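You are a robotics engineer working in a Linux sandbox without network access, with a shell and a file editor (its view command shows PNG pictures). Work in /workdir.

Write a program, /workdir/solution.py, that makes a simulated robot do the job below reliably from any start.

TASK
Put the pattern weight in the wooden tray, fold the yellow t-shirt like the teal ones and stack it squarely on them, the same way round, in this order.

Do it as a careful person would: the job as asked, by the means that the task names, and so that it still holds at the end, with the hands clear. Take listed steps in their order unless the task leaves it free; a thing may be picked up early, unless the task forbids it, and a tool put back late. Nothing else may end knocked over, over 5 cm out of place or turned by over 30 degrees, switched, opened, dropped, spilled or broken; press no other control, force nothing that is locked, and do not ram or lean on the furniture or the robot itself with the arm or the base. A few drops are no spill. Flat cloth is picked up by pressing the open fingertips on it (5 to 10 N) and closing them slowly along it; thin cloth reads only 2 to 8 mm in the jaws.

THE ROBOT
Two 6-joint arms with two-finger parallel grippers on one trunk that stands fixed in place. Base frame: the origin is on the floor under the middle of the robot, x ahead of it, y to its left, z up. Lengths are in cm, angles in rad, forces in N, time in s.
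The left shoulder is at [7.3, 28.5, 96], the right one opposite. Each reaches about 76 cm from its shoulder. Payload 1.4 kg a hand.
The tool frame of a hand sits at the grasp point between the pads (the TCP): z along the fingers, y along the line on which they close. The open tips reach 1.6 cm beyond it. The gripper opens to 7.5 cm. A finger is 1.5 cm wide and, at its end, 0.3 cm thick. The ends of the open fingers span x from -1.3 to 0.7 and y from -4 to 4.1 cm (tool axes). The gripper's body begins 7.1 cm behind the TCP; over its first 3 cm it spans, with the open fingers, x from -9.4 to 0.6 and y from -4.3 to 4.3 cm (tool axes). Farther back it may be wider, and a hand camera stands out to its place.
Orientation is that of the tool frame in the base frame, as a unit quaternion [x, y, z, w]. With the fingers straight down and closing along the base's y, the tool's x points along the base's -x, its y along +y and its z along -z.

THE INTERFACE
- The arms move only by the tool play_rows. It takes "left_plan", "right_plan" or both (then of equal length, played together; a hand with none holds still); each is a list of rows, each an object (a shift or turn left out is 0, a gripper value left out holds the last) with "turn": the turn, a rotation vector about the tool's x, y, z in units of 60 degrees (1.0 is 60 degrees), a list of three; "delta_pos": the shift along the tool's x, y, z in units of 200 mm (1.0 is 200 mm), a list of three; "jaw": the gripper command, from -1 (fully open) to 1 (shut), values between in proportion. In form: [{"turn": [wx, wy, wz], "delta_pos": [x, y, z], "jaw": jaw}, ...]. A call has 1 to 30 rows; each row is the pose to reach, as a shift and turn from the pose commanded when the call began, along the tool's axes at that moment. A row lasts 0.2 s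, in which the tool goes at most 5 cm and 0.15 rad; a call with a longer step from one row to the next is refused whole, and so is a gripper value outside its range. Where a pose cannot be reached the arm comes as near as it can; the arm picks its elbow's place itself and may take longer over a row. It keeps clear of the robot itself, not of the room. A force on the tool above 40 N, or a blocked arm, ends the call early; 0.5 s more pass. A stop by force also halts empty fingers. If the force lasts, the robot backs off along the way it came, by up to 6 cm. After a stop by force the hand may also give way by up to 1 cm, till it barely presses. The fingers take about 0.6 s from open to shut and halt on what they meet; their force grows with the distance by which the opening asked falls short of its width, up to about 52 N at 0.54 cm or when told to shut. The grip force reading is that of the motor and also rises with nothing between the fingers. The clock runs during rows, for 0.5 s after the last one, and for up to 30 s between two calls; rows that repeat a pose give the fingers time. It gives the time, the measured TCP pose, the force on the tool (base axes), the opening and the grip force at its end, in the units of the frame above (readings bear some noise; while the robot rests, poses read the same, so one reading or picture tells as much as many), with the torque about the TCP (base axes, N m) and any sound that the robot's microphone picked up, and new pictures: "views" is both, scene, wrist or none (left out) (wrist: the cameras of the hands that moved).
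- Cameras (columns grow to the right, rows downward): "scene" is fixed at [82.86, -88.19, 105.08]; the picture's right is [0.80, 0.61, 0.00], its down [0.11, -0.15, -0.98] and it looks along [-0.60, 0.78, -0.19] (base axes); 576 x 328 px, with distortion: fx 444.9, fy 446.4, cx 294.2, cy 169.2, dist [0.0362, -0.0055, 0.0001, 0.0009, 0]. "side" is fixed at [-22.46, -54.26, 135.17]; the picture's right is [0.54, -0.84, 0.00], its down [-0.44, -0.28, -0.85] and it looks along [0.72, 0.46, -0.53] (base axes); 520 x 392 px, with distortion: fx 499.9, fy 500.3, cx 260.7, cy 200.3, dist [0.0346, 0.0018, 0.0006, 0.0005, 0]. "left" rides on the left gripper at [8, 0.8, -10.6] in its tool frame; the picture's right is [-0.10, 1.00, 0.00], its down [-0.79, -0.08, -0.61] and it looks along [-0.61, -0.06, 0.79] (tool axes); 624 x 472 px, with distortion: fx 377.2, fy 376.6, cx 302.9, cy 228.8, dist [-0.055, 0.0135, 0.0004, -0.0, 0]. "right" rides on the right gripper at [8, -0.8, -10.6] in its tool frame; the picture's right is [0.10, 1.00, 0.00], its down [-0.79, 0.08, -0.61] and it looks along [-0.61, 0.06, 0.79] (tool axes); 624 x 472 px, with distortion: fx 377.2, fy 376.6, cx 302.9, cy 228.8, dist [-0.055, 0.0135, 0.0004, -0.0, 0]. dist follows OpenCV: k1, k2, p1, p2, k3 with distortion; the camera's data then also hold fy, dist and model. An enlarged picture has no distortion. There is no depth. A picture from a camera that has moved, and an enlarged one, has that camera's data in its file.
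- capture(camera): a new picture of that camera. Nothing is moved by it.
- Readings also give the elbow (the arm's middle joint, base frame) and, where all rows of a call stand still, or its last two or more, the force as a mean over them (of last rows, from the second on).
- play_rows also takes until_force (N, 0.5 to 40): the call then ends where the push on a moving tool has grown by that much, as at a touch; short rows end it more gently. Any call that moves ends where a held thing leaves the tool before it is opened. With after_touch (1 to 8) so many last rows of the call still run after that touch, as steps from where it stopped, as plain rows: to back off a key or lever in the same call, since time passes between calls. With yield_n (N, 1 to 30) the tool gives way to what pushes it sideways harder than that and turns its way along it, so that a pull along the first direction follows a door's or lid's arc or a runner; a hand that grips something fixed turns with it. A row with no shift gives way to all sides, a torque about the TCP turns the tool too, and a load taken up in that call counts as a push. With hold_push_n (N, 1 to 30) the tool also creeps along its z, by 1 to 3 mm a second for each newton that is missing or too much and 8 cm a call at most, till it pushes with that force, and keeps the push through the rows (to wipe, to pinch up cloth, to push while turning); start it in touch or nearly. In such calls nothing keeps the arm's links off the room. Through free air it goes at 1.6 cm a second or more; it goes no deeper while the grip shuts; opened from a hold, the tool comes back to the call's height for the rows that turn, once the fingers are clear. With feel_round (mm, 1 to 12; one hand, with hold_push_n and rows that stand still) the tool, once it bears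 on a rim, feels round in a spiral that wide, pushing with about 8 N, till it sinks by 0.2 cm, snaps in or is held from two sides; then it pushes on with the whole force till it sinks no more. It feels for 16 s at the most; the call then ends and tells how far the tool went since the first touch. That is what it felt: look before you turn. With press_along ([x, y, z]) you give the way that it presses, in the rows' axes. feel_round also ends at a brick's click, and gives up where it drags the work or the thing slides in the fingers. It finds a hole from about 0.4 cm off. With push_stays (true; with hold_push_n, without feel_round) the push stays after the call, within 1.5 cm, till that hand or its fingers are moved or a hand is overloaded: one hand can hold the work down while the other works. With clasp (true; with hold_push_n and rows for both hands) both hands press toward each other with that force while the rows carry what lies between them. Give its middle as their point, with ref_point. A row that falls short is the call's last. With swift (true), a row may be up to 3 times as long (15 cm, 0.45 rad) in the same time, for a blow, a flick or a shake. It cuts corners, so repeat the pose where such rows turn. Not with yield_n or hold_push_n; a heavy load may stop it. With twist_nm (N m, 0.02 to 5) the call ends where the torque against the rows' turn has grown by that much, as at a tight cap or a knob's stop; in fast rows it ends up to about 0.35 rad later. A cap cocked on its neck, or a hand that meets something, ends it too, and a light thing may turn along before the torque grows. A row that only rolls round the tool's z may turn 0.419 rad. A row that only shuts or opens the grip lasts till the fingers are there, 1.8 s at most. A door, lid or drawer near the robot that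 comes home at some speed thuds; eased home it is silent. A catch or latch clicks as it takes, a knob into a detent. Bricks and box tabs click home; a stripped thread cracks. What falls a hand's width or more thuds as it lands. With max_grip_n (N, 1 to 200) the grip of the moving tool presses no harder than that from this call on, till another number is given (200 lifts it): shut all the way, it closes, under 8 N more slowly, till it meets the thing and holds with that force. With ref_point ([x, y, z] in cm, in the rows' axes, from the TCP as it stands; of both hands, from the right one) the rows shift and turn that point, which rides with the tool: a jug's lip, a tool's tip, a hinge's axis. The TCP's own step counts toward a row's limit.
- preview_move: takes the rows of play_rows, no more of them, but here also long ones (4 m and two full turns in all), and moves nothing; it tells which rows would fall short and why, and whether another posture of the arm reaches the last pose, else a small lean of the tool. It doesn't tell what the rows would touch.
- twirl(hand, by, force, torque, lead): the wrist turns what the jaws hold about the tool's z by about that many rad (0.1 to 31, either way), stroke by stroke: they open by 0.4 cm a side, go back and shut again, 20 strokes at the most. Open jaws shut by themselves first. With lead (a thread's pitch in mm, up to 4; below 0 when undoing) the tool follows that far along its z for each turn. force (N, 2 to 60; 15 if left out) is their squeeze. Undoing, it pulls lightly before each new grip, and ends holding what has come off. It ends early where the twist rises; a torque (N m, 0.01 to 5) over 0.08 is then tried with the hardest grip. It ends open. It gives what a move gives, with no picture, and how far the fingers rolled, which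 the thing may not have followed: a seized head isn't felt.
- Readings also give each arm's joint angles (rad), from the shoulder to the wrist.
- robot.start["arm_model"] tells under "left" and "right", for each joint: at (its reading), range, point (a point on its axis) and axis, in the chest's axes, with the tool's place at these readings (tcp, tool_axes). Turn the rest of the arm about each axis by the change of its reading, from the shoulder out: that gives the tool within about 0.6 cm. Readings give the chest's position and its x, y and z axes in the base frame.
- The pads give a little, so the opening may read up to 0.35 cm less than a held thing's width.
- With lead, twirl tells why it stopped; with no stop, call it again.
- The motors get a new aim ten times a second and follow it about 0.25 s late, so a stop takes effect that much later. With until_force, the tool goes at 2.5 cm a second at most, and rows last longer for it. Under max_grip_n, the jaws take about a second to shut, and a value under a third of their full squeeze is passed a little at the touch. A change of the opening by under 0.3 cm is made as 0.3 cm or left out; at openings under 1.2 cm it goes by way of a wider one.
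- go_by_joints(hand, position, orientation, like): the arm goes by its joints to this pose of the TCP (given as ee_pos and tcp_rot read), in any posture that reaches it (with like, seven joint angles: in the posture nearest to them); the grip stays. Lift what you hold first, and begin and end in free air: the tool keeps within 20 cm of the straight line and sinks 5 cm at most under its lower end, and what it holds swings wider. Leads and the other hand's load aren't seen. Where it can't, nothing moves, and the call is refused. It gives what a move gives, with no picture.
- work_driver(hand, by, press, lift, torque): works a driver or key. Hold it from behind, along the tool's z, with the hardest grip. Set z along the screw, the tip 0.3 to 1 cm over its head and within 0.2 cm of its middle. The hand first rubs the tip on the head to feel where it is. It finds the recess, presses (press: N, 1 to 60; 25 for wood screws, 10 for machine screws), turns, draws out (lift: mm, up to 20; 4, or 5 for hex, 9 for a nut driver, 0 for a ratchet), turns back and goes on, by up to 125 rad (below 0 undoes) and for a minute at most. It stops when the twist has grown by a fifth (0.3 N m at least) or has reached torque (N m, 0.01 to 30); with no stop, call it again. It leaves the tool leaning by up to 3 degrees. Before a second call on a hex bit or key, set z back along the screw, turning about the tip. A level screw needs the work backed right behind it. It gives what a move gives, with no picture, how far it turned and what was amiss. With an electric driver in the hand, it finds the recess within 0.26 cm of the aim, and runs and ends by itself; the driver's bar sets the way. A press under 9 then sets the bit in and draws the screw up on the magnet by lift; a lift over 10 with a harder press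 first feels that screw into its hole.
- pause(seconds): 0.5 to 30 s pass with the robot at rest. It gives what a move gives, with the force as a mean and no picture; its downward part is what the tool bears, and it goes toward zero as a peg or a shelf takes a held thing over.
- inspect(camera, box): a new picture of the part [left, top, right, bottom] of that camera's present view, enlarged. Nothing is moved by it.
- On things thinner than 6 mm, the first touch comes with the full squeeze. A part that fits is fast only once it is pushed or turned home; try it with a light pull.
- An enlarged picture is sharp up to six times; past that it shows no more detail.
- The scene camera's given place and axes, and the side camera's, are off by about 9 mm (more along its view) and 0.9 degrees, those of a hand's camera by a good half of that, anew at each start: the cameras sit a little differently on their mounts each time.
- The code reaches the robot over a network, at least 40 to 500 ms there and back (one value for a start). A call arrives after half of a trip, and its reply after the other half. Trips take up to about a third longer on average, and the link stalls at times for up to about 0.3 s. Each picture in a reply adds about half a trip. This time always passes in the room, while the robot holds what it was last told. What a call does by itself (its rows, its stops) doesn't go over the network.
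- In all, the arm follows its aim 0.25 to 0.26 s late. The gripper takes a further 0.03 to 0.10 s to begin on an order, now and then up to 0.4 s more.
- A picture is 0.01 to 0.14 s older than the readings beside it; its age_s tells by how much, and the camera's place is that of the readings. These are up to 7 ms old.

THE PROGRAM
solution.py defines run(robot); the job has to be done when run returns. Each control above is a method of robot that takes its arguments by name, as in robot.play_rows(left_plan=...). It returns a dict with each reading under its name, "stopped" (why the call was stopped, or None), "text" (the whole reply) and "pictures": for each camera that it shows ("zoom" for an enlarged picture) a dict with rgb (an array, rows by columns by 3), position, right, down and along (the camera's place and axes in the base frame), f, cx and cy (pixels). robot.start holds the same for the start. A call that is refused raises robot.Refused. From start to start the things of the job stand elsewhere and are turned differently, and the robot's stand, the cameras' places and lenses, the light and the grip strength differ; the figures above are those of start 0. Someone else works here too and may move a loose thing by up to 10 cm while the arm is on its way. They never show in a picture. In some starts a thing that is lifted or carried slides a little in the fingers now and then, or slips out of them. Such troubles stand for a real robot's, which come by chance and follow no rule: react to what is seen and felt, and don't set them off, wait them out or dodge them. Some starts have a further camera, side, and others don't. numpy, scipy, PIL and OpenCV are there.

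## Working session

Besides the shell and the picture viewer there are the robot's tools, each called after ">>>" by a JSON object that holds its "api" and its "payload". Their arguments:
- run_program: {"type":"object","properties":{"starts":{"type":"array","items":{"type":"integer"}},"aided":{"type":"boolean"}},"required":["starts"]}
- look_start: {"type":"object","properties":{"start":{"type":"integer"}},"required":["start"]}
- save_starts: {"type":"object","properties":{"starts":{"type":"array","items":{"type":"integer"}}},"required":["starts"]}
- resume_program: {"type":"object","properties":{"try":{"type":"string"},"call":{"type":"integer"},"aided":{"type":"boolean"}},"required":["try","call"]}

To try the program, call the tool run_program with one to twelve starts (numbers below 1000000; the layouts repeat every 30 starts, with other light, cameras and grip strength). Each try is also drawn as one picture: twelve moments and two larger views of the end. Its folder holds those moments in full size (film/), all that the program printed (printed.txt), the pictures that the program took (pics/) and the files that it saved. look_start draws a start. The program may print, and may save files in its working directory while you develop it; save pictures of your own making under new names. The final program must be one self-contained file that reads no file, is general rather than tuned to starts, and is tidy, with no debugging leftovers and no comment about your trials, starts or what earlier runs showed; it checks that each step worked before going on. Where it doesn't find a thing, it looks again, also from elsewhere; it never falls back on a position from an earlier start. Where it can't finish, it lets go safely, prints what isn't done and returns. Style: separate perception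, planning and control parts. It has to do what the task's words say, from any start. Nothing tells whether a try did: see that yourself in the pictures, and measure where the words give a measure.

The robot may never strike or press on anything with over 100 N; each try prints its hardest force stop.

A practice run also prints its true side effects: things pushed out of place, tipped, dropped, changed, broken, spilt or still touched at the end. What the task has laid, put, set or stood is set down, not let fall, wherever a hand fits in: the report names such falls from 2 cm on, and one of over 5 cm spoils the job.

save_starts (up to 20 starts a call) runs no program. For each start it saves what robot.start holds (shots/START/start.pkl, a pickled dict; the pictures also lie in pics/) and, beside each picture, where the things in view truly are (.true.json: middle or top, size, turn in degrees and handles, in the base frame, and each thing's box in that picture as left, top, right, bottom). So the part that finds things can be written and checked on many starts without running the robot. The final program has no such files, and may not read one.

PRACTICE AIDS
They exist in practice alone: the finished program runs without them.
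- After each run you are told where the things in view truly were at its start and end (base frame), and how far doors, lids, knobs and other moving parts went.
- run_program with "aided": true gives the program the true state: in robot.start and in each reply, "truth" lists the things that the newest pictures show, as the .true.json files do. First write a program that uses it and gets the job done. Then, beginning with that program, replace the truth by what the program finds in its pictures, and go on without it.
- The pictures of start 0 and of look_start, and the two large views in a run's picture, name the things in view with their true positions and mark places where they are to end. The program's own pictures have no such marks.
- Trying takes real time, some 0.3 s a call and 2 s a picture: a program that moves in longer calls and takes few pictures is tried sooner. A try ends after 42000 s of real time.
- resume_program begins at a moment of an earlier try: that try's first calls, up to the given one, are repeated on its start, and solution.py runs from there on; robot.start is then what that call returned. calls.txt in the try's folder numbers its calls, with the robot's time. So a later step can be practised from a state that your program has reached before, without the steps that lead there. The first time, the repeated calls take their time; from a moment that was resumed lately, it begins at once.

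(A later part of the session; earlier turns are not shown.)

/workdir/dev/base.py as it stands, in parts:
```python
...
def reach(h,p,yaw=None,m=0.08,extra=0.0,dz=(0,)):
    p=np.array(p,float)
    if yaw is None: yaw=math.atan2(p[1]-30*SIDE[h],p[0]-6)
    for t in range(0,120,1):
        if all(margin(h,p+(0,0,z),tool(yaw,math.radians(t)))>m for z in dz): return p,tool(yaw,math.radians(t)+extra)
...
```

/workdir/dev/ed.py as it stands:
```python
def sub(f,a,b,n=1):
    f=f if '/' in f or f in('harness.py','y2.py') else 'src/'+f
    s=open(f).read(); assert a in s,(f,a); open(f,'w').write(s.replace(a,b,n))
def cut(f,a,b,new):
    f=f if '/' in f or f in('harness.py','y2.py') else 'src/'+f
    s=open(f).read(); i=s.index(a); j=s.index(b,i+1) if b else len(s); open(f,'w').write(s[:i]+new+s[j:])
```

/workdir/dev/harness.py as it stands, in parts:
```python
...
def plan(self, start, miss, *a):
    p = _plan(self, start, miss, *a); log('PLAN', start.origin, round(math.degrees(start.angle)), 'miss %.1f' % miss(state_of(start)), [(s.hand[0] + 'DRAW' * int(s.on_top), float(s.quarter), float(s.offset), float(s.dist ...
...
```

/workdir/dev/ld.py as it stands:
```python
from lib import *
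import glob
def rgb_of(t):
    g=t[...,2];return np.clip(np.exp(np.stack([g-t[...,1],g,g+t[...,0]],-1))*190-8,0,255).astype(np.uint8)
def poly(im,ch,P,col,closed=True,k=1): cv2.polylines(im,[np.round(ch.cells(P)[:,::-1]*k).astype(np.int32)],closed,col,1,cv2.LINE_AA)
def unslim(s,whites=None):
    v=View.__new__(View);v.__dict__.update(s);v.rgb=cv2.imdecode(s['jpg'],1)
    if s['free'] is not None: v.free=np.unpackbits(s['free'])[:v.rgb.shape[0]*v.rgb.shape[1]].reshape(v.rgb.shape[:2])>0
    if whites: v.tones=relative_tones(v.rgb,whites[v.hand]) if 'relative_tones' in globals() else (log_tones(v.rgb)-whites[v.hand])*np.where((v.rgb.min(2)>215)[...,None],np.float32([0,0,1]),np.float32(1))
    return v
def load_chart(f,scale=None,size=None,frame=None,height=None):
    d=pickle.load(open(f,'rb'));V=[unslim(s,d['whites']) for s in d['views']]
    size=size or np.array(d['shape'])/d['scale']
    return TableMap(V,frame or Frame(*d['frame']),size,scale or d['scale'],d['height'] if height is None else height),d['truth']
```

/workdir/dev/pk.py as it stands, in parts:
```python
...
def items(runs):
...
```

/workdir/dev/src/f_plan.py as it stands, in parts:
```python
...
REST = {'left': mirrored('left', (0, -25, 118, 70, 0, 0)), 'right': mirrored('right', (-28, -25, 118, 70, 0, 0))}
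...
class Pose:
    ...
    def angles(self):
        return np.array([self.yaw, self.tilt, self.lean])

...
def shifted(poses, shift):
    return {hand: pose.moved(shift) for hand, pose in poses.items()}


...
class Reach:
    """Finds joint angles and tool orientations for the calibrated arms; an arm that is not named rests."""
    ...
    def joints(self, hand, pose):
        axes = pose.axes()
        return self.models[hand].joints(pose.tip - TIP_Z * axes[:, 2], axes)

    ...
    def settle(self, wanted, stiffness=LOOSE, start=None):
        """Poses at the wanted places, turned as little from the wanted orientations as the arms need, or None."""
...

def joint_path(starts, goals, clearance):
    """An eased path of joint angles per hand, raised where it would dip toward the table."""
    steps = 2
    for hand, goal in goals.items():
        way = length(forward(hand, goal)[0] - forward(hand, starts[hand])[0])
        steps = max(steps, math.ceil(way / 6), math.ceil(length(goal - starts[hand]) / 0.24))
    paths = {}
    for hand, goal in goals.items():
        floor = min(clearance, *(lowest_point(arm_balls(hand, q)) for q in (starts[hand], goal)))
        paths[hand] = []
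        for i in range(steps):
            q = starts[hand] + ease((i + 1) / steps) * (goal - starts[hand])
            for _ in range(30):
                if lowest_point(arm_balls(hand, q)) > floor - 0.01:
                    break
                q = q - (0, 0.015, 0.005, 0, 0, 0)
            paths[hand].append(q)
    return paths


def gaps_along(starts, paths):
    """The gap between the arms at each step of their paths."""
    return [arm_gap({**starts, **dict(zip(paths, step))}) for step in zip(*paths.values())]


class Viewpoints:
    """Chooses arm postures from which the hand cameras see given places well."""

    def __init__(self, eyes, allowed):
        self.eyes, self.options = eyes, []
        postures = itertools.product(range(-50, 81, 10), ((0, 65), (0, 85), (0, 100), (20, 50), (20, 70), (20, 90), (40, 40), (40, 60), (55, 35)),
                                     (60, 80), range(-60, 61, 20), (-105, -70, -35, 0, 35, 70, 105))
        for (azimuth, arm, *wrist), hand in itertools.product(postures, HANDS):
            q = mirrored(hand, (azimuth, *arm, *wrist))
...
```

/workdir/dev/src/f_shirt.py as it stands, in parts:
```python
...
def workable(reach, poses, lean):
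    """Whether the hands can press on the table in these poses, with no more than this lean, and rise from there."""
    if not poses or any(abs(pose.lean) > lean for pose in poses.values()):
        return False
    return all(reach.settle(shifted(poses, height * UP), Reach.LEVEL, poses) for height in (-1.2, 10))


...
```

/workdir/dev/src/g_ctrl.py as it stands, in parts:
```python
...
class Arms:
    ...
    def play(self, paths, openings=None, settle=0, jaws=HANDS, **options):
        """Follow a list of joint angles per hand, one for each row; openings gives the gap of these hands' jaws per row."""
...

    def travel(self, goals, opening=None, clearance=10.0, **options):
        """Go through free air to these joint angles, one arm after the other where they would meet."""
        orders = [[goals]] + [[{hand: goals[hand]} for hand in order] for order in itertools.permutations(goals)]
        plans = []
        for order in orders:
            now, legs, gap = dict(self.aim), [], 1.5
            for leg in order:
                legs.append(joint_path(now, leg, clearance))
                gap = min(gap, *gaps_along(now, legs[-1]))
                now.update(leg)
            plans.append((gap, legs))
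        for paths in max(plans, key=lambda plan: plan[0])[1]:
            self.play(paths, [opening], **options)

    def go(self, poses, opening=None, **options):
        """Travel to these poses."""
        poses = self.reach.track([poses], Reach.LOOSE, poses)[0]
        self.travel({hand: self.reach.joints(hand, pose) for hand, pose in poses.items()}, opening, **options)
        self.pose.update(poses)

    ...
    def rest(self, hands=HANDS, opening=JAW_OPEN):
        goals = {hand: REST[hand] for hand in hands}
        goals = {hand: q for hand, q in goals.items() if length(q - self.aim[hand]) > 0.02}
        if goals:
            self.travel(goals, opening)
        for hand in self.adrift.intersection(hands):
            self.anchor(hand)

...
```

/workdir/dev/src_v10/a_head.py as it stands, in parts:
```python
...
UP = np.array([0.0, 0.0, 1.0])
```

```bash
cd /workdir/dev; tail -22 ../tmp/fake23/log.txt | cut -c1-260; (python3 t45.py 1 0 0 > /tmp/a0.txt & python3 t45.py 1 0 1 > /tmp/a1.txt; wait; sort -n /tmp/a0.txt /tmp/a1.txt)
```

```text
26 t50 +1.2 R17 move_on/carry/follow |l [53.2 26.   4.6] e[-0.2  0.  -0.2] F[-1  0  0] w4.70 
27 t51 +1.2 R17 move_on/carry/follow |l [53.9 32.   4.6] e[-0.1  0.  -0.3] F[-1  0  0] w4.70 
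28 t52 +1.2 R17 move_on/carry/follow |l [50.1 38.   3.4] e[0.1 0.  0.2] F[-1  0  0] w4.70 
29 t53 +1.2 R17 move_on/carry/follow |l [44.1 42.   2. ] e[0.1 0.  0.2] F[-1  0  0] w4.70 
30 t55 +1.2 R17 move_on/carry/follow |l [38.1 42.   1.9] e[ 0.1 -0.   0.2] F[-1  0  0] w4.70 
31 t56 +1.0 R17 move_on/carry/follow |l [36.1 42.   1.9] e[ 0.1 -0.   0.1] F[-1  0  0] w4.70 
32 t57 +1.6 R17 carry/glide/follow |l [35.7 41.8 -1. ] e[-0.3 -0.2 -0.4] F[-1  0  0] w4.70 
33 t58 +1.0 R17 carry/let_go/jaws |l [35.7 41.8 -1. ] e[-0.3 -0.2 -0.4] F[-1  0  0] w7.50 
34 t60 +1.6 R17 let_go/glide/follow |l [36.1 42.  11.8] e[0.1 0.  0.4] F[-1  0  0] w7.50 
SITE [29.  28.5] -30 table [17.2 16.3] 44 [(array([18.1, 47.3]), 46, array([14.3, 12. ])), (array([69.4,  1.4]), 46, array([18.6, 17.5]))]
SITE [29.  28.5] -30 table [17.2 16.3] 44 [(array([18.1, 47.3]), 46, array([14.3, 12. ])), (array([69.4,  1.4]), 46, array([18.6, 17.5]))]
35 t63 +2.8 R18 chart/photograph/travel |l [35.4 29.8 31. ] e[-0.2 -0.1  0.1] F[-1  0  0] w7.50 
36 t67 +4.6 R19 chart/photograph/travel |l [33.6 20.4 31. ] e[-0.2  0.2  0.2] F[-1  0  0] w7.50 
37 t69 +2.2 R19 chart/photograph/travel |l [35.6 30.2 26.5] e[-0.3  0.1  0. ] F[-1  0  0] w7.50 
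CHART ch01_faker call 37
LOOK (0.26, 7.0) -20 area 277
PINCH {'l': (array([46. , 30.4]), array([46, 21,  0])), 'r': (array([26.6, 30.6]), array([91, 42,  1]))}
38 t73 +3.2 R19 pinch/go/travel |l [46.3 30.4  9.8] e[ 0.3 -0.  -0.2] F[-1  0  0] w4.00 
BLOCKED the arms would meet go/travel/binit
39 t74 +1.0 R19 withdraw/let_go/jaws |l [46.3 30.4  9.8] e[ 0.3 -0.  -0.2] F[-1  0  0] w7.50 |r [ 22.6 -38.8  25. ] e[-0.3  0.2 -0.1] F[0 0 0] w7.50 g45 
40 t75 +1.6 R19 let_go/glide/follow |l [46.  30.4 22.3] e[-0.  -0.   0.3] F[-1  0  0] w7.50 
41 t77 +2.0 R19 withdraw/rest/travel |l [24.9 30.  24.3] e[ 0. -0. -0.] F[-1  0  0] w7.50 
0 [ 53. -35.] r0 [36. -6.] h1.2 x34 l0 TRAY h2.2 x36 11s
1 [ 48. -25.] r0 [32.  2.] h6.1 x28 l0 TRAY h2.2 x32 8s
2 [ 37. -20.] r0 [36. -4.] h0.0 x34 l0 TRAY h2.2 x36 12s
3 [ 44. -28.] r0 [32. -4.] h0.0 x32 l0 TRAY h2.2 x32 11s
4 [57. 31.] l8 [36. 50.] h0.5 x36 l-14 TRAY h2.2 x16 6s
5 [ 50. -23.] r0 [40.  2.] h0.2 x38 l5 TRAY h2.2 x40 7s
6 [49. -9.] l23 TRAY h2.2 x36 5s
7 [ 28. -26.] l26 TRAY h3.4 x28 4s
8 [ 53. -32.] r22 TRAY h2.2 x44 5s
9 [ 27. -25.] r-7 [ 40. -26.] h0.0 x27 r24 TRAY h2.2 x35 11s
10 [ 38. -27.] r6 [36. 10.] h7.0 x29 l0 TRAY h2.2 x34 8s
11 [ 48. -23.] r2 [36.  8.] h7.0 x32 l0 TRAY h2.2 x36 9s
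12 [ 35. -22.] r0 [34. -4.] h0.3 x32 l0 TRAY h2.2 x34 13s
13 [ 40. -22.] r0 [40.  2.] h0.0 x38 l0 TRAY h2.2 x38 10s
14 [ 53. -24.] r2 [36.  8.] h1.6 x32 l0 TRAY h2.2 x36 9s
15 [ 38. -26.] r0 [32.  4.] h7.0 x28 l0 TRAY h2.2 x32 11s
16 [ 35. -23.] l29 TRAY h7.0 x32 5s
17 [ 33. -20.] l32 TRAY h7.0 x30 5s
18 [ 49. -39.] r0 [36.  2.] h2.0 x34 l0 TRAY h2.2 x36 9s
19 [ 58. -26.] r10 [ 32. -16.] h1.8 x32 l11 TRAY h2.2 x28 9s
20 [ 39. -33.] r24 TRAY h2.2 x35 4s
21 [ 31. -17.] l13 TRAY h2.2 x30 5s
22 [ 58. -28.] r9 [32. -4.] h1.4 x30 l0 TRAY h2.2 x32 10s
23 [35.  9.] l-14 TRAY h7.0 x16 4s
24 [ 42. -24.] r1 [32. 10.] h1.0 x24 l0 TRAY h2.2 x32 10s
25 [ 36. -33.] r0 [34. -4.] h0.0 x34 l0 TRAY h2.2 x34 10s
26 [ 38. -26.] r0 [34. -2.] h2.4 x32 l0 TRAY h2.4 x32 12s
27 [ 42. -14.] l19 TRAY h2.2 x40 5s
28 [ 57. -39.] r30 TRAY h2.2 x38 5s
29 [ 55. -31.] r3 [34. -2.] h0.0 x34 l0 TRAY h2.2 x34 11s
```

```bash
cd /workdir/dev; grep -n "clearance\|joint_path" src/*.py y7.py harness.py; cat > /tmp/e2.py <<'E'
from ed import *
cut('g_ctrl.py',"    def travel(self, goals","    def go(self, poses",'''    def travel(self, goals, opening=None, **options):
        """Go through free air to these joint angles."""
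        for paths in travel_plan(self.aim, goals)[1]:
            self.play(paths, [opening], **options)

''')
sub('f_plan.py',"def joint_path(starts, goals, clearance):","def joint_path(starts, goals, clearance=10.0):")
sub('f_plan.py','''class Viewpoints:''','''def travel_plan(starts, goals):
    """The least gap between the arms and the legs of their way to these joint angles: together or in turn, perhaps from rest."""
    orders = [[goals]] + [[{hand: goals[hand]} for hand in order] for order in itertools.permutations(goals)]
    ample, plans = 1.5, []
    for order in orders + [[{hand: REST[hand] for hand in goals}, *order] for order in orders]:
        now, legs, gap = dict(starts), [], ample
        for leg in order:
            legs.append(joint_path(now, leg))
            gap = min(gap, *gaps_along(now, legs[-1]))
            now.update(leg)
        plans.append((gap, legs))
        if gap == ample:
            break
    return max(plans, key=lambda plan: plan[0])


class Viewpoints:''')
sub('f_shirt.py','''    """Whether the hands can press on the table in these poses, with no more than this lean, and rise from there."""''','''    """Whether the hands can get to these poses and press on the table there, with no more than this lean."""''')
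sub('f_shirt.py','''    return all(reach.settle(shifted(poses, height * UP), Reach.LEVEL, poses) for height in (-1.2, 10))
''','''    pressed, raised = (reach.settle(shifted(poses, height * UP), Reach.LEVEL, poses) for height in (-1.4, 10))
    return bool(pressed and raised) and travel_plan(REST, {hand: reach.joints(hand, pose) for hand, pose in raised.items()})[0] > 0
''')
E
PYTHONPATH=. python3 /tmp/e2.py; cat ed.py; ./build.sh y7.py; time ./dry.sh 4 23; grep PINCH ../tmp/fake23/log.txt | head -3
```

```text
src/f_plan.py:165:def joint_path(starts, goals, clearance):
src/f_plan.py:173:        floor = min(clearance, *(lowest_point(arm_balls(hand, q)) for q in (starts[hand], goal)))
src/g_ctrl.py:147:    def travel(self, goals, opening=None, clearance=10.0, **options):
src/g_ctrl.py:154:                legs.append(joint_path(now, leg, clearance))
def sub(f,a,b,n=1):
    f=f if '/' in f or f in('harness.py','y2.py') else 'src/'+f
    s=open(f).read(); assert a in s,(f,a); open(f,'w').write(s.replace(a,b,n))
def cut(f,a,b,new):
    f=f if '/' in f or f in('harness.py','y2.py') else 'src/'+f
    s=open(f).read(); i=s.index(a); j=s.index(b,i+1) if b else len(s); open(f,'w').write(s[:i]+new+s[j:])
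^^^^^^^^^^^^^^^^^^^   File "/workdir/solution.py", line 2475, in take     if r['time_s'] > DEV.cap: raise TimeoutError('cap')                               ^^^^^^^^^^^^^^^^^^^^^^^^^ TimeoutError: cap  real 82 4 1704.5999999999974 
      1     if r['time_s'] > DEV.cap: raise TimeoutError('cap')
      1 TimeoutError: cap
      1 Traceback (most recent call last):
Not done: folding the yellow t-shirt neatly and stacking it. real 54 23 920.0000000000002 
PINCH {'l': (array([46. , 30.4]), array([17,  0,  3])), 'r': (array([26.6, 30.6]), array([119,  43,  12]))}
PINCH {'l': (array([35.6, 26.9]), array([-6,  0,  0]))}
PINCH {'l': (array([28. ,  6.8]), array([-30,   0,   0]))}
real	1m25.704s
user	2m25.688s
sys	0m1.843s
```

```bash
cd /workdir/dev; grep -v "^[0-9]" ../tmp/fake23/log.txt | cut -c1-200 | head -50
```

```text
misfit 0.3370385784400655 friction [[0.15, 0.48, 0.4, 0.36, 0.27, 0.24], [0.15, 0.48, 0.4, 0.36, 0.27, 0.24]] options 3916
weight [34.7  9. ] [34.7, 9.2, 75.8] tray Box(frame=Frame(origin=array([18.1, 47.3]), angle=np.float64(0.7986666220520527)), size=array([14.3, 12. ])) table Frame(origin=array([17.2, 16.3]), angle=np.
SITE [29.  28.5] -30 table [17.2 16.3] 44 [(array([18.1, 47.3]), 46, array([14.3, 12. ])), (array([69.4,  1.4]), 46, array([18.6, 17.5]))]
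SITE [29.  28.5] -30 table [17.2 16.3] 44 [(array([18.1, 47.3]), 46, array([14.3, 12. ])), (array([69.4,  1.4]), 46, array([18.6, 17.5]))]
CHART ch01_faker call 37
LOOK (0.26, 7.0) -20 area 277
PINCH {'l': (array([46. , 30.4]), array([17,  0,  3])), 'r': (array([26.6, 30.6]), array([119,  43,  12]))}
PINCH {'l': (array([35.6, 26.9]), array([-6,  0,  0]))}
SITE [29.  28.5] -30 table [17.2 16.3] 44 [(array([18.1, 47.3]), 46, array([14.3, 12. ])), (array([69.4,  1.4]), 46, array([18.6, 17.5]))]
PLAN [68.9  1.5] 47 miss 6.2 [('rDRAW', 2.5, 0.0, 10.0)] 1
CHART ch02_<lamb call 74
LOOK (0.26, 7.0) -20 area 1088
MARK flat 74
TURN 1 [28.7 21. ]
PINCH {'l': (array([28. ,  6.8]), array([-30,   0,   0]))}
TURN -1 [28.7 20.9]
PINCH {'l': (array([47.2, 41.1]), array([-30,   0,   0]))}
CHART ch03_tuck_ call 89
LOOK (0.26, 7.0) -20 area 677
TURN 1 [ 0.6 12.4]
PINCH {'l': (array([55.4,  0. ]), array([-30,  21,   0]))}
CHART ch04_tuck_ call 98
LOOK (0.26, 7.0) -20 area 676
SWEEP 4.0 [ 8.9 12.4]
CHART ch05_tuck_ call 106
LOOK (0.26, 7.0) -20 area 678
SWEEP 4.0 [ 9.  12.4]
CHART ch06_tuck_ call 114
LOOK (0.26, 7.0) -20 area 678
SWEEP 11.0 [ 8.8 10.7]
CHART ch07_tuck_ call 122
LOOK (0.26, 7.0) -20 area 677
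PROFILE -0.3 37.9 2:9.0/12.1 6:8.9/11.0 12:8.8/9.3 18:8.7/8.7 22:8.8/8.8 26:8.6/8.6 30:8.6/8.5 33:8.4/8.5 35:8.4/8.5
PINCH {'l': (array([34.6, 32. ]), array([-111,   10,    0])), 'r': (array([28.8, 21.9]), array([60, 42,  0]))}
CHART ch08_run call 132
LOOK (0.26, 7.0) -20 area 327
FLAWS [19.4 17.1] 0.22 0.37 0.05 0.17 neck 0.001 [11.6  2.5]
PLAN [69.5  0.2] 46 miss 27.4 [('rDRAW', 2.25, 0.0, 18.0)] 3
PLAN [ 62.9 -16.5] 46 miss 18.7 [('r', 0.0, -4.0, 6.0)] 2
PLAN [ 67.9 -13.3] 19 miss 24.9 [('rDRAW', 1.75, 0.0, 14.0)] 1
CHART ch09_run call 156
LOOK (0.26, 7.0) -20 area 319
PACKET 156 [54.2 13.9] -30 [19.1 16.7] PILE [ 53.9 -12.5] 19 [21.2 19.3] t(70.8 1.3 47) 0(70.8 2.1 45)
PINCH {'l': (array([50.2, 23.3]), array([-119,   18,    0])), 'r': (array([44.1, 12.7]), array([60, 32,  0]))}
CHART ch10_flaw call 167
LOOK (0.26, 7.0) -20 area 320
FLAWS [18.5 18.6] 0.55 0.24 0.36 1.01 neck 0.003 [11.2 -1.7]
STACK 0.72 [-10.4   8.2] [-9.2  9.4] 0
PINCH {'r': (array([ 53.9, -12.5]), array([20,  6,  0]))}
CHART ch11_take_ call 185
```

>>> {"api": "run_program", "payload": {"starts": [187,189,184,188,160,168,197,191,192,195,199,179], "aided": true}}

```text
start 187: the program ran to its end; ended at 1701 s after 680 calls; force stops 0; side effects: none; picture: runs/046_start187/film.png
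truly, at the start (base frame, cm): pattern weight middle [27.9, -25.6, 75.8], turned -132.0 degrees; wooden tray top [35.0, 27.5, 74.5], turned 90.0 degrees; yellow t-shirt middle [35.6, -0.3, 76.4], its own corners (two of the hem, then the upper outer ends) [[33.2, 1.1, 74.2], [27.7, 3.8, 74.3], [29.3, 5.3, 74.4], [42.5, -2.6, 74.1]], the middle of its top edge [32.0, 11.1, 74.2], 26% lying open; wooden tray middle [35.0, 27.5, 75.1], turned -90.0 degrees; folded teal t-shirt middle [37.3, -49.0, 77.0], turned -53.0 degrees; folded teal t-shirt middle [37.2, -48.8, 75.0], turned -56.0 degrees
truly, at the end (base frame, cm): pattern weight middle [34.0, 27.9, 76.3], turned -67.0 degrees; wooden tray top [35.0, 27.5, 74.5], turned 90.0 degrees; yellow t-shirt middle [51.6, -1.7, 75.7], its own corners (two of the hem, then the upper outer ends) [[61.3, 4.5, 75.6], [61.6, -5.8, 75.3], [48.7, -4.3, 74.7], [46.2, 1.1, 76.0]], the middle of its top edge [60.1, -0.8, 76.3], 27% lying open; folded teal t-shirt middle [36.3, -48.2, 77.0], turned -50.0 degrees; wooden tray middle [35.0, 27.5, 75.1], turned -90.0 degrees; folded teal t-shirt middle [36.3, -48.6, 75.0], turned -51.0 degrees
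^^^^^^^^^^^^^^^^^^^^^^^^^^^^
  File "solution.py", line 2475, in take
    if r['time_s'] > DEV.cap: raise TimeoutError('cap')
                              ^^^^^^^^^^^^^^^^^^^^^^^^^
TimeoutError: cap

real 6060

start 189: the program ran to its end; ended at 1702 s after 592 calls; force stops 0; side effects: none; picture: runs/046_start189/film.png
truly, at the start (base frame, cm): pattern weight middle [27.4, -25.1, 75.8], turned -168.0 degrees; wooden tray top [35.0, 17.5, 74.5], turned 90.0 degrees; yellow t-shirt middle [35.4, -7.8, 76.4], its own corners (two of the hem, then the upper outer ends) [[33.6, -5.6, 74.2], [29.3, -1.2, 74.3], [31.4, -0.3, 74.4], [41.1, -12.2, 74.1]], the middle of its top edge [35.8, 4.2, 74.2], 26% lying open; wooden tray middle [35.0, 17.5, 75.1], turned -90.0 degrees; folded teal t-shirt middle [40.6, -59.6, 77.0], turned -64.0 degrees; folded teal t-shirt middle [40.8, -58.7, 75.0], turned -67.0 degrees
truly, at the end (base frame, cm): pattern weight middle [33.9, 16.1, 76.3], turned -125.0 degrees; wooden tray top [35.0, 17.5, 74.5], turned 90.0 degrees; yellow t-shirt middle [55.6, -8.7, 77.1], its own corners (two of the hem, then the upper outer ends) [[52.3, -10.8, 74.1], [56.8, -8.8, 74.1], [57.7, -7.5, 77.7], [60.0, -8.7, 74.8]], the middle of its top edge [63.0, -4.3, 74.1], 20% lying open; folded teal t-shirt middle [40.5, -57.6, 77.0], turned -63.0 degrees; folded teal t-shirt middle [40.9, -57.5, 75.0], turned -63.0 degrees; wooden tray middle [35.0, 17.5, 75.1], turned -90.0 degrees
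^^^^^^^^^^^^^^^^^^^^^^^^^^^^
  File "solution.py", line 2475, in take
    if r['time_s'] > DEV.cap: raise TimeoutError('cap')
                              ^^^^^^^^^^^^^^^^^^^^^^^^^
TimeoutError: cap

real 5645

start 184: the program ran to its end; ended at 1700 s after 679 calls; force stops 0; side effects: ct tee is still touched; picture: runs/046_start184/film.png
truly, at the start (base frame, cm): pattern weight middle [56.9, 30.9, 75.8], turned -5.0 degrees; wooden tray top [15.9, 47.7, 74.5], turned 135.0 degrees; yellow t-shirt middle [35.7, 31.7, 76.4], its own corners (two of the hem, then the upper outer ends) [[33.0, 31.0, 74.2], [27.2, 29.0, 74.3], [27.2, 31.2, 74.4], [42.1, 34.9, 74.1]], the middle of its top edge [25.0, 37.2, 74.2], 26% lying open; wooden tray middle [15.9, 47.7, 75.1], turned -45.0 degrees; beeswax middle [36.8, 75.0, 75.1], turned 135.0 degrees
truly, at the end (base frame, cm): pattern weight middle [15.3, 48.0, 76.3], turned 56.0 degrees; wooden tray top [15.1, 47.8, 74.5], turned 136.0 degrees; yellow t-shirt middle [54.1, 8.5, 76.3], its own corners (two of the hem, then the upper outer ends) [[53.0, 12.3, 74.1], [56.3, 7.8, 74.7], [54.4, 15.2, 74.6], [53.3, 9.1, 76.3]], the middle of its top edge [57.8, 20.0, 75.3], 22% lying open; folded teal t-shirt middle [67.3, 2.4, 77.0], turned -23.0 degrees; folded teal t-shirt middle [67.2, 2.5, 75.0], turned -22.0 degrees
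^^^^^^^^^^^^^^^^^^^^^^^^^^^^
  File "solution.py", line 2475, in take
    if r['time_s'] > DEV.cap: raise TimeoutError('cap')
                              ^^^^^^^^^^^^^^^^^^^^^^^^^
TimeoutError: cap

real 5447

start 188: the program ran to its end; ended at 1702 s after 636 calls; force stops 0; side effects: ct pile was pushed out of place; picture: runs/046_start188/film.png
truly, at the start (base frame, cm): pattern weight middle [53.2, -32.5, 75.8], turned -72.0 degrees; wooden tray top [45.0, 12.5, 74.5], turned 90.0 degrees; yellow t-shirt middle [41.2, -18.2, 76.4], its own corners (two of the hem, then the upper outer ends) [[39.5, -16.0, 74.2], [35.3, -11.4, 74.3], [37.4, -10.6, 74.4], [46.7, -22.8, 74.1]], the middle of its top edge [42.0, -6.2, 74.2], 26% lying open; wooden tray middle [45.0, 12.5, 75.1], turned -90.0 degrees; folded teal t-shirt middle [55.9, -57.2, 77.0], turned -96.0 degrees; folded teal t-shirt middle [56.4, -56.7, 75.0], turned -99.0 degrees
truly, at the end (base frame, cm): pattern weight middle [44.1, 11.7, 76.3], turned -28.0 degrees; wooden tray top [45.0, 12.5, 74.5], turned 90.0 degrees; yellow t-shirt middle [53.4, -11.4, 77.1], its own corners (two of the hem, then the upper outer ends) [[49.0, -10.7, 74.2], [52.1, -11.0, 74.2], [59.0, -13.4, 78.3], [56.9, -14.2, 74.1]], the middle of its top edge [58.5, -4.3, 74.4], 20% lying open; folded teal t-shirt middle [45.7, -55.2, 77.0], turned -91.0 degrees; folded teal t-shirt middle [45.8, -55.3, 75.0], turned -93.0 degrees; wooden tray middle [45.0, 12.5, 75.1], turned -90.0 degrees
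^^^^^^^^^^^^^^^^^^^^^^^^^^^^
  File "solution.py", line 2475, in take
    if r['time_s'] > DEV.cap: raise TimeoutError('cap')
                              ^^^^^^^^^^^^^^^^^^^^^^^^^
TimeoutError: cap

real 5216

start 160: the program ran to its end; ended at 852 s after 347 calls; force stops 0; side effects: none; picture: runs/046_start160/film.png
truly, at the start (base frame, cm): pattern weight middle [37.6, -26.8, 75.8], turned -6.0 degrees; wooden tray top [35.0, 27.5, 74.5], turned 90.0 degrees; yellow t-shirt middle [40.2, -7.5, 76.4], its own corners (two of the hem, then the upper outer ends) [[39.0, -5.0, 74.2], [36.1, 0.5, 74.3], [38.3, 0.8, 74.4], [44.4, -13.3, 74.1]], the middle of its top edge [43.8, 3.9, 74.2], 26% lying open; wooden tray middle [35.0, 27.5, 75.1], turned -90.0 degrees; folded teal t-shirt middle [37.8, -44.9, 77.0], turned -73.0 degrees; folded teal t-shirt middle [38.1, -43.8, 75.0], turned -75.0 degrees
truly, at the end (base frame, cm): pattern weight middle [35.2, 28.0, 76.3], turned 75.0 degrees; wooden tray top [35.0, 27.5, 74.5], turned 90.0 degrees; yellow t-shirt middle [37.2, -44.7, 79.4], its own corners (two of the hem, then the upper outer ends) [[44.7, -38.5, 78.2], [47.7, -46.1, 79.8], [37.8, -51.5, 79.0], [38.3, -44.8, 79.1]], the middle of its top edge [46.2, -42.1, 79.6], 27% lying open; wooden tray middle [35.0, 27.5, 75.1], turned -90.0 degrees; folded teal t-shirt middle [38.0, -43.6, 77.0], turned -69.0 degrees; folded teal t-shirt middle [38.2, -43.0, 75.0], turned -71.0 degrees
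Done.
real 2717

start 168: the program ran to its end; ended at 1297 s after 456 calls; force stops 0; side effects: none; picture: runs/046_start168/film.png
truly, at the start (base frame, cm): pattern weight middle [49.3, -38.7, 75.8], turned -99.0 degrees; wooden tray top [50.0, 12.5, 74.5], turned 90.0 degrees; yellow t-shirt middle [53.0, -20.6, 76.4], its own corners (two of the hem, then the upper outer ends) [[52.1, -18.0, 74.2], [49.5, -12.3, 74.3], [51.8, -12.2, 74.4], [56.7, -26.7, 74.1]], the middle of its top edge [57.6, -9.5, 74.2], 26% lying open; wooden tray middle [50.0, 12.5, 75.1], turned -90.0 degrees; folded teal t-shirt middle [59.0, -63.9, 77.0], turned -112.0 degrees
truly, at the end (base frame, cm): pattern weight middle [49.2, 12.7, 76.3], turned -16.0 degrees; wooden tray top [50.0, 12.5, 74.5], turned 90.0 degrees; yellow t-shirt middle [58.3, -61.8, 79.4], its own corners (two of the hem, then the upper outer ends) [[68.9, -61.9, 79.1], [61.1, -74.2, 79.3], [52.8, -65.6, 79.0], [57.7, -56.5, 79.0]], the middle of its top edge [66.8, -66.4, 78.7], 29% lying open; wooden tray middle [50.0, 12.5, 75.1], turned -90.0 degrees
Done.
real 4062

start 197: the program ran to its end; ended at 1007 s after 379 calls; force stops 0; side effects: none; picture: runs/046_start197/film.png
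truly, at the start (base frame, cm): pattern weight middle [33.3, -19.8, 75.8], turned -114.0 degrees; wooden tray top [65.4, 1.8, 74.5], turned 45.0 degrees; yellow t-shirt middle [47.7, -18.1, 76.4], its own corners (two of the hem, then the upper outer ends) [[48.6, -15.4, 74.2], [50.1, -9.4, 74.3], [51.9, -10.7, 74.4], [46.9, -25.2, 74.1]], the middle of its top edge [58.1, -12.2, 74.2], 26% lying open; folded teal t-shirt middle [27.6, -53.8, 77.0], turned -96.0 degrees; folded teal t-shirt middle [27.6, -53.7, 75.0], turned -99.0 degrees
truly, at the end (base frame, cm): pattern weight middle [61.6, 4.8, 76.3], turned -75.0 degrees; wooden tray top [65.4, 1.8, 74.5], turned 45.0 degrees; yellow t-shirt middle [26.3, -52.6, 79.5], its own corners (two of the hem, then the upper outer ends) [[36.1, -51.7, 78.8], [33.9, -59.4, 79.2], [25.7, -56.6, 79.1], [28.3, -50.1, 80.0]], the middle of its top edge [34.5, -56.0, 78.8], 26% lying open; folded teal t-shirt middle [26.2, -53.2, 77.0], turned -104.0 degrees; folded teal t-shirt middle [26.5, -52.8, 75.0], turned -106.0 degrees
Done.
real 3568

start 191: the program ran to its end; ended at 904 s after 336 calls; force stops 0; side effects: none; picture: runs/046_start191/film.png
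truly, at the start (base frame, cm): pattern weight middle [48.1, -22.6, 75.8], turned -79.0 degrees; wooden tray top [50.0, 22.5, 74.5], turned 90.0 degrees; yellow t-shirt middle [46.4, -7.7, 76.4], its own corners (two of the hem, then the upper outer ends) [[45.1, -5.2, 74.2], [41.8, 0.0, 74.3], [44.1, 0.5, 74.4], [51.0, -13.2, 74.1]], the middle of its top edge [49.4, 3.9, 74.2], 26% lying open; wooden tray middle [50.0, 22.5, 75.1], turned -90.0 degrees; folded teal t-shirt middle [49.6, -43.9, 77.0], turned -91.0 degrees; folded teal t-shirt middle [50.2, -43.4, 75.0], turned -94.0 degrees
truly, at the end (base frame, cm): pattern weight middle [49.6, 23.0, 76.3], turned -6.0 degrees; wooden tray top [50.0, 22.5, 74.5], turned 90.0 degrees; yellow t-shirt middle [48.0, -44.0, 79.2], its own corners (two of the hem, then the upper outer ends) [[58.7, -40.0, 78.8], [57.1, -52.2, 79.2], [47.3, -44.5, 79.6], [47.8, -39.5, 78.8]], the middle of its top edge [57.1, -44.4, 78.8], 30% lying open; folded teal t-shirt middle [48.4, -43.9, 77.0], turned -91.0 degrees; folded teal t-shirt middle [48.8, -43.7, 75.0], turned -95.0 degrees; wooden tray middle [50.0, 22.5, 75.1], turned -90.0 degrees
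Done.
real 3086

start 192: the program ran to its end; ended at 1700 s after 664 calls; force stops 0; side effects: ct pile was pushed out of place; picture: runs/046_start192/film.png
truly, at the start (base frame, cm): pattern weight middle [34.6, -21.9, 75.8], turned 123.0 degrees; wooden tray top [45.0, 17.5, 74.5], turned 90.0 degrees; yellow t-shirt middle [52.1, -7.2, 76.4], its own corners (two of the hem, then the upper outer ends) [[50.3, -5.1, 74.2], [45.9, -0.8, 74.3], [48.0, 0.2, 74.4], [57.9, -11.6, 74.1]], the middle of its top edge [52.4, 4.8, 74.2], 26% lying open; wooden tray middle [45.0, 17.5, 75.1], turned -90.0 degrees; folded teal t-shirt middle [51.2, -44.0, 77.0], turned -53.0 degrees; folded teal t-shirt middle [51.2, -43.7, 75.0], turned -56.0 degrees
truly, at the end (base frame, cm): pattern weight middle [44.4, 17.6, 76.3], turned -180.0 degrees; wooden tray top [45.0, 17.5, 74.5], turned 90.0 degrees; yellow t-shirt middle [55.3, -7.0, 77.1], its own corners (two of the hem, then the upper outer ends) [[55.5, -7.3, 74.1], [56.9, -9.1, 74.5], [59.8, -4.4, 79.1], [57.0, -0.3, 74.2]], the middle of its top edge [61.6, -0.8, 74.6], 18% lying open; folded teal t-shirt middle [39.0, -26.3, 77.0], turned -88.0 degrees; wooden tray middle [45.0, 17.5, 75.1], turned -90.0 degrees; folded teal t-shirt middle [39.7, -26.1, 75.0], turned -90.0 degrees
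^^^^^^^^^^^^^^^^^^^^^^^^^^^^
  File "solution.py", line 2475, in take
    if r['time_s'] > DEV.cap: raise TimeoutError('cap')
                              ^^^^^^^^^^^^^^^^^^^^^^^^^
TimeoutError: cap

real 6190

start 195: the program ran to its end; ended at 1702 s after 681 calls; force stops 0; side effects: ct tee is still touched; picture: runs/046_start195/film.png
truly, at the start (base frame, cm): pattern weight middle [37.9, -25.5, 75.8], turned 90.0 degrees; wooden tray top [45.0, 22.5, 74.5], turned 90.0 degrees; yellow t-shirt middle [41.9, -11.3, 76.4], its own corners (two of the hem, then the upper outer ends) [[40.0, -9.3, 74.2], [35.3, -5.2, 74.3], [37.3, -4.2, 74.4], [47.9, -15.2, 74.1]], the middle of its top edge [41.4, 0.7, 74.2], 27% lying open; wooden tray middle [45.0, 22.5, 75.1], turned -90.0 degrees; folded teal t-shirt middle [46.2, -53.1, 77.0], turned -60.0 degrees; folded teal t-shirt middle [46.3, -52.5, 75.0], turned -62.0 degrees
truly, at the end (base frame, cm): pattern weight middle [44.6, 22.5, 76.3], turned 174.0 degrees; wooden tray top [45.0, 22.5, 74.5], turned 90.0 degrees; yellow t-shirt middle [51.1, -5.3, 76.3], its own corners (two of the hem, then the upper outer ends) [[52.6, -2.8, 74.2], [51.4, -11.6, 74.2], [58.1, -7.2, 74.1], [55.4, -4.0, 77.8]], the middle of its top edge [59.3, 1.9, 75.8], 20% lying open; wooden tray middle [45.0, 22.5, 75.1], turned -90.0 degrees; beeswax middle [79.0, 27.0, 75.1], turned 90.0 degrees; folded teal t-shirt middle [45.8, -52.7, 75.0], turned -54.0 degrees; folded teal t-shirt middle [45.8, -52.4, 77.0], turned -55.0 degrees
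^^^^^^^^^^^^^^^^^^^^^^^^^^^^
  File "solution.py", line 2475, in take
    if r['time_s'] > DEV.cap: raise TimeoutError('cap')
                              ^^^^^^^^^^^^^^^^^^^^^^^^^
TimeoutError: cap

real 5722

start 199: the program ran to its end; ended at 820 s after 291 calls; force stops 0; side effects: none; picture: runs/046_start199/film.png
truly, at the start (base frame, cm): pattern weight middle [58.1, -25.7, 75.8], turned 80.0 degrees; wooden tray top [40.0, 22.5, 74.5], turned 90.0 degrees; yellow t-shirt middle [45.9, -5.0, 76.4], its own corners (two of the hem, then the upper outer ends) [[44.5, -2.5, 74.2], [41.1, 2.6, 74.3], [43.4, 3.1, 74.4], [50.5, -10.4, 74.1]], the middle of its top edge [48.6, 6.7, 74.2], 26% lying open; wooden tray middle [40.0, 22.5, 75.1], turned -90.0 degrees; folded teal t-shirt middle [49.5, -50.1, 77.0], turned -85.0 degrees; folded teal t-shirt middle [50.1, -49.5, 75.0], turned -88.0 degrees
truly, at the end (base frame, cm): pattern weight middle [39.7, 22.4, 76.3], turned 160.0 degrees; wooden tray top [40.0, 22.5, 74.5], turned 90.0 degrees; yellow t-shirt middle [48.3, -49.7, 79.4], its own corners (two of the hem, then the upper outer ends) [[58.3, -46.2, 79.8], [59.3, -55.7, 78.7], [53.8, -50.2, 78.7], [42.8, -41.1, 79.6]], the middle of its top edge [57.0, -48.1, 79.9], 29% lying open; wooden tray middle [40.0, 22.5, 75.1], turned -90.0 degrees; folded teal t-shirt middle [48.6, -50.1, 77.0], turned -89.0 degrees; folded teal t-shirt middle [49.1, -50.1, 75.0], turned -92.0 degrees
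Done.
real 2674

start 179: the program ran to its end; ended at 1009 s after 372 calls; force stops 0; side effects: none; picture: runs/046_start179/film.png
truly, at the start (base frame, cm): pattern weight middle [54.9, -30.9, 75.8], turned -31.0 degrees; wooden tray top [50.0, 17.5, 74.5], turned 90.0 degrees; yellow t-shirt middle [60.3, -8.5, 76.4], its own corners (two of the hem, then the upper outer ends) [[57.9, -7.0, 74.2], [52.5, -4.1, 74.3], [54.2, -2.6, 74.4], [67.0, -11.1, 74.1]], the middle of its top edge [57.1, 3.1, 74.2], 26% lying open; folded teal t-shirt middle [43.7, -55.6, 77.0], turned -78.0 degrees; folded teal t-shirt middle [44.1, -54.6, 75.0], turned -80.0 degrees; wooden tray middle [50.0, 17.5, 75.1], turned -90.0 degrees
truly, at the end (base frame, cm): pattern weight middle [49.7, 17.7, 76.3], turned 44.0 degrees; wooden tray top [50.0, 17.5, 74.5], turned 90.0 degrees; yellow t-shirt middle [42.4, -55.6, 79.3], its own corners (two of the hem, then the upper outer ends) [[51.6, -49.4, 78.6], [53.5, -61.6, 79.2], [41.6, -58.2, 78.5], [45.1, -54.3, 80.3]], the middle of its top edge [50.1, -53.6, 78.6], 29% lying open; folded teal t-shirt middle [42.3, -55.4, 77.0], turned -77.0 degrees; folded teal t-shirt middle [42.7, -54.8, 75.0], turned -78.0 degrees; wooden tray middle [50.0, 17.5, 75.1], turned -90.0 degrees
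Done.
real 2836
```

```bash
cd /workdir/dev; python3 dg.py 046 | cut -c1-900; cat mh.py; cat st.py
```

```text
160:  L4 F@10 T1(2,14.1) s4 s4 s27 s11 <17: 18.3x17. q0.40 j0.84 n42 y-2.3> P3 <19: 17.9x17. q0.25 j0.52 n74 y0.> S0.40 P2 <20: 17.9x16.9 q0.25 j0.49 n76 y0.2> S0.43
168:  L6 F@14 T-1(1,13.7) T1(27,10.8) s4 s4 s11 <21: 18.6x18.3 q0.58 j1.18 n14 y1.5> P5 <23: 18.4x19.8 q0.55 j0.68 n58 y1.8> S0.68 P6 <24: 18.2x19.5 q0.55 j0.74 n44 y1.8> S0.44
179:  L3 F@9 s4 <12: 17.9x17.5 q0.36 j0.77 n43 y-1.5> P4 <14: 18.5x18.9 q0.34 j0.44 n56 y1.> S0.82 P5 <15: 18.8x18.7 q0.26 j0.48 n74 y1.> S0.25
184:  !left_the_tool/spr@0 !left_the_tool/spr@0 L4 P1 F@10 T1(1,12.9) s4 s11 <15: 17.6x19. q0.55 j1.02 n20 y0.7> P8 <17: 18.1x18.3 q0.30 j0.27 n44 y-0.3> S0.94 L4 P4 F@27 s4 <30: 18.5x18.5 q0.59 j0.73 n23 y2.5> P5 <32: 18.7x18.5 q0.53 j0.57 n30 y2.5> S0.72 P4 EXC
187:  L1 F@4 s4 <7: 19.3x19.8 q0.49 j0.64 n53 y-1.2> L4 F@18 s4 s18 s27 <23: 17.8x18.3 q0.42 j0.71 n24 y-1.> P5 <25: 17.9x19.2 q0.38 j0.51 n38 y-0.2> S0.92 L6 P3 F@40 s4 <43: 17.9x17.4 q0.25 j0.46 n43 y-2.> EXC
188:  !left_the_tool/spr@0 L4 F@10 s4 s27 <14: 19.3x18.2 q0.56 j0.66 n28 y1.3> P5 <16: 19.4x19.5 q0.62 j1.09 n73 y2.5> S0.59 L4 P4 F@26 s4 <29: 17.9x18.9 q0.74 j0.93 n31 y1.8> P4 <31: 17.6x21.3 q0.65 j0.48 n45 y1.5> S1.44 P4 EXC
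189:  L1 F@4 s4 <7: 18.2x17.4 q0.58 j0.76 n31 y1.2> P4 <9: 19.1x18.6 q0.52 j0.82 n49 y2.> S0.56 P5 !out_of_reach/spr@14 L5 F@25 <27: 20.2x17.7 q0.64 j0.73 n66 y2.> P3 <29: 19.2x19.3 q0.87 j1.02 n25 y2.5> S0.34 P5 EXC
191:  !out_of_reach/spr@2 L4 F@12 s4 <15: 17.8x17.8 q0.28 j0.41 n50 y-0.2> P3 <17: 17.9x18.8 q0.19 j0.40 n42 y0.2> S0.60 P3 <18: 18.1x18.8 q0.21 j0.46 n50 y0.3> S0.41
192:  L3 F@8 s4 s4 <12: 16.5x18.2 q0.38 j0.38 n29 y-2.2> P4 <14: 18.x19. q0.52 j0.55 n39 y2.5> S0.96 L5 P3 F@31 T-1(3,13.4) s4 s4 s11 <37: 17.8x18.2 q0.26 j0.35 n35 y2.5> P4 <39: 18.2x19.5 q0.52 j0.50 n49 y2.2> S1.03 EXC
195:  !left_the_tool/spr@0 L4 F@10 T-1(3,13.7) <13: 17.9x16.9 q0.34 j0.35 n58 y-1.> P5 <15: 18.4x19.5 q0.65 j1.16 n50 y-1.2> S0.50 L5 P3 F@28 s4 s27 <32: 19.6x17.6 q0.64 j0.57 n42 y1.5> P6 <34: 19.x20.3 q0.42 j0.46 n40 y0.8> S0.82 P4 EXC
197:  L5 F@12 T1(4,12.5) s4 <16: 17.4x18.5 q0.59 j1.28 n37 y-0.8> P5 <18: 18.x17. q0.29 j0.51 n49 y0.2> S0.64 P6 <19: 18.2x17. q0.30 j0.45 n48 y0.2> S0.36
199:  L3 F@8 s4 <11: 17.4x17.5 q0.27 j0.40 n25 y-2.2> P4 <13: 18.5x19.1 q0.57 j0.85 n71 y1.5> S0.76 P3 <14: 18.5x19.2 q0.51 j0.83 n70 y1.5> S0.36
# python3 mh.py RUN width cols start:chart,chart ...
from ld import *
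run,w,cols=sys.argv[1],int(sys.argv[2]),int(sys.argv[3]);ims=[];lab=[]
for a in sys.argv[4:]:
    k0,cs=a.split(':');d=f'../runs/{run}_start{k0}'
    for c in cs.split(','):
        f=glob.glob(d+'/ch%02d*.pkl'%int(c))[0];n=os.path.basename(f)[:-4]
        D=pickle.load(open(f,'rb'));im=cv2.imread(f[:-4]+'.png');ch=TableMap.__new__(TableMap);ch.frame,ch.shape,ch.scale=Frame(*D['frame']),D['shape'],D['scale']
        k=w/(im.shape[0]-10*ch.scale);im=cv2.resize(im,None,fx=k,fy=k,interpolation=cv2.INTER_CUBIC if k>1 else cv2.INTER_AREA);t=D['truth'].get('yellow t-shirt',{})
        if 'own_corners' in t:
            for p,c in zip(t['own_corners']+[t['neck']],((0,0,255),(255,0,0),(255,0,255),(255,255,0),(0,200,0))): cv2.circle(im,np.round(ch.cells(p[:2])[::-1]*k).astype(int).tolist(),3,c,1,cv2.LINE_AA)
        for P in sum([json.load(open(g)) for g in glob.glob(d+'/mk'+n[2:4]+'_*')],[]): cv2.drawMarker(im,np.round(ch.cells(P)[::-1]*k).astype(int).tolist(),(0,0,0),cv2.MARKER_TILTED_CROSS,7,1)
        c=(im.shape[0]-w)//2;ims.append(im[c:c+w,c:c+w]);lab.append(k0+' '+n[2:])
cv2.imwrite('/workdir/tmp/m.png',mont(ims,cols,w,w,lab))
# colour sheet of stack looks: python3 st.py RUN w cols [all]
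from ld import *
T=[];w,cols=int(sys.argv[2]),int(sys.argv[3])
for d in sorted(glob.glob(f'../runs/{sys.argv[1]}_start*'),key=lambda d:int(d.split('start')[1])):
    F=sorted(glob.glob(d+'/ch*flaw.pkl'))
    for f in (F if len(sys.argv)>4 else F[-1:]):
        ch,_=load_chart(f);call=pickle.load(open(f,'rb'))['call'];a=0
        for l in open(d+'/log.txt'):
            if l.startswith('PILE'): a=math.radians(float(l.split(']')[1].split()[0]))
            if l.startswith('CHART') and f.split('/')[-1][:-4] in l: break
        hi=TableMap(ch.views,Frame(ch.frame.origin,a),(29,29),w/29,ch.height);k=int(np.argmax([(x[w//6:-w//6,w//6:-w//6]>0).mean()+x.mean()/10/max(y.mean() for y in hi.weights) for x in hi.weights]))
        im=np.ascontiguousarray(rgb_of(hi.layers[k])[::-1,::-1]);g=im.mean(2);im=np.clip(im+1.2*(g-cv2.GaussianBlur(g,(0,0),8))[...,None],0,255).astype(np.uint8)
        cv2.putText(im,d.split('start')[1]+':'+f.split('/')[-1][2:4],(2,12),0,0.45,(0,0,255),1,cv2.LINE_AA);T.append(cv2.resize(im,(w,w)))
T+=[T[0]*0]*(-len(T)%cols);cv2.imwrite('../tmp/m.png',np.vstack([np.hstack(T[i:i+cols]) for i in range(0,len(T),cols)]))
```

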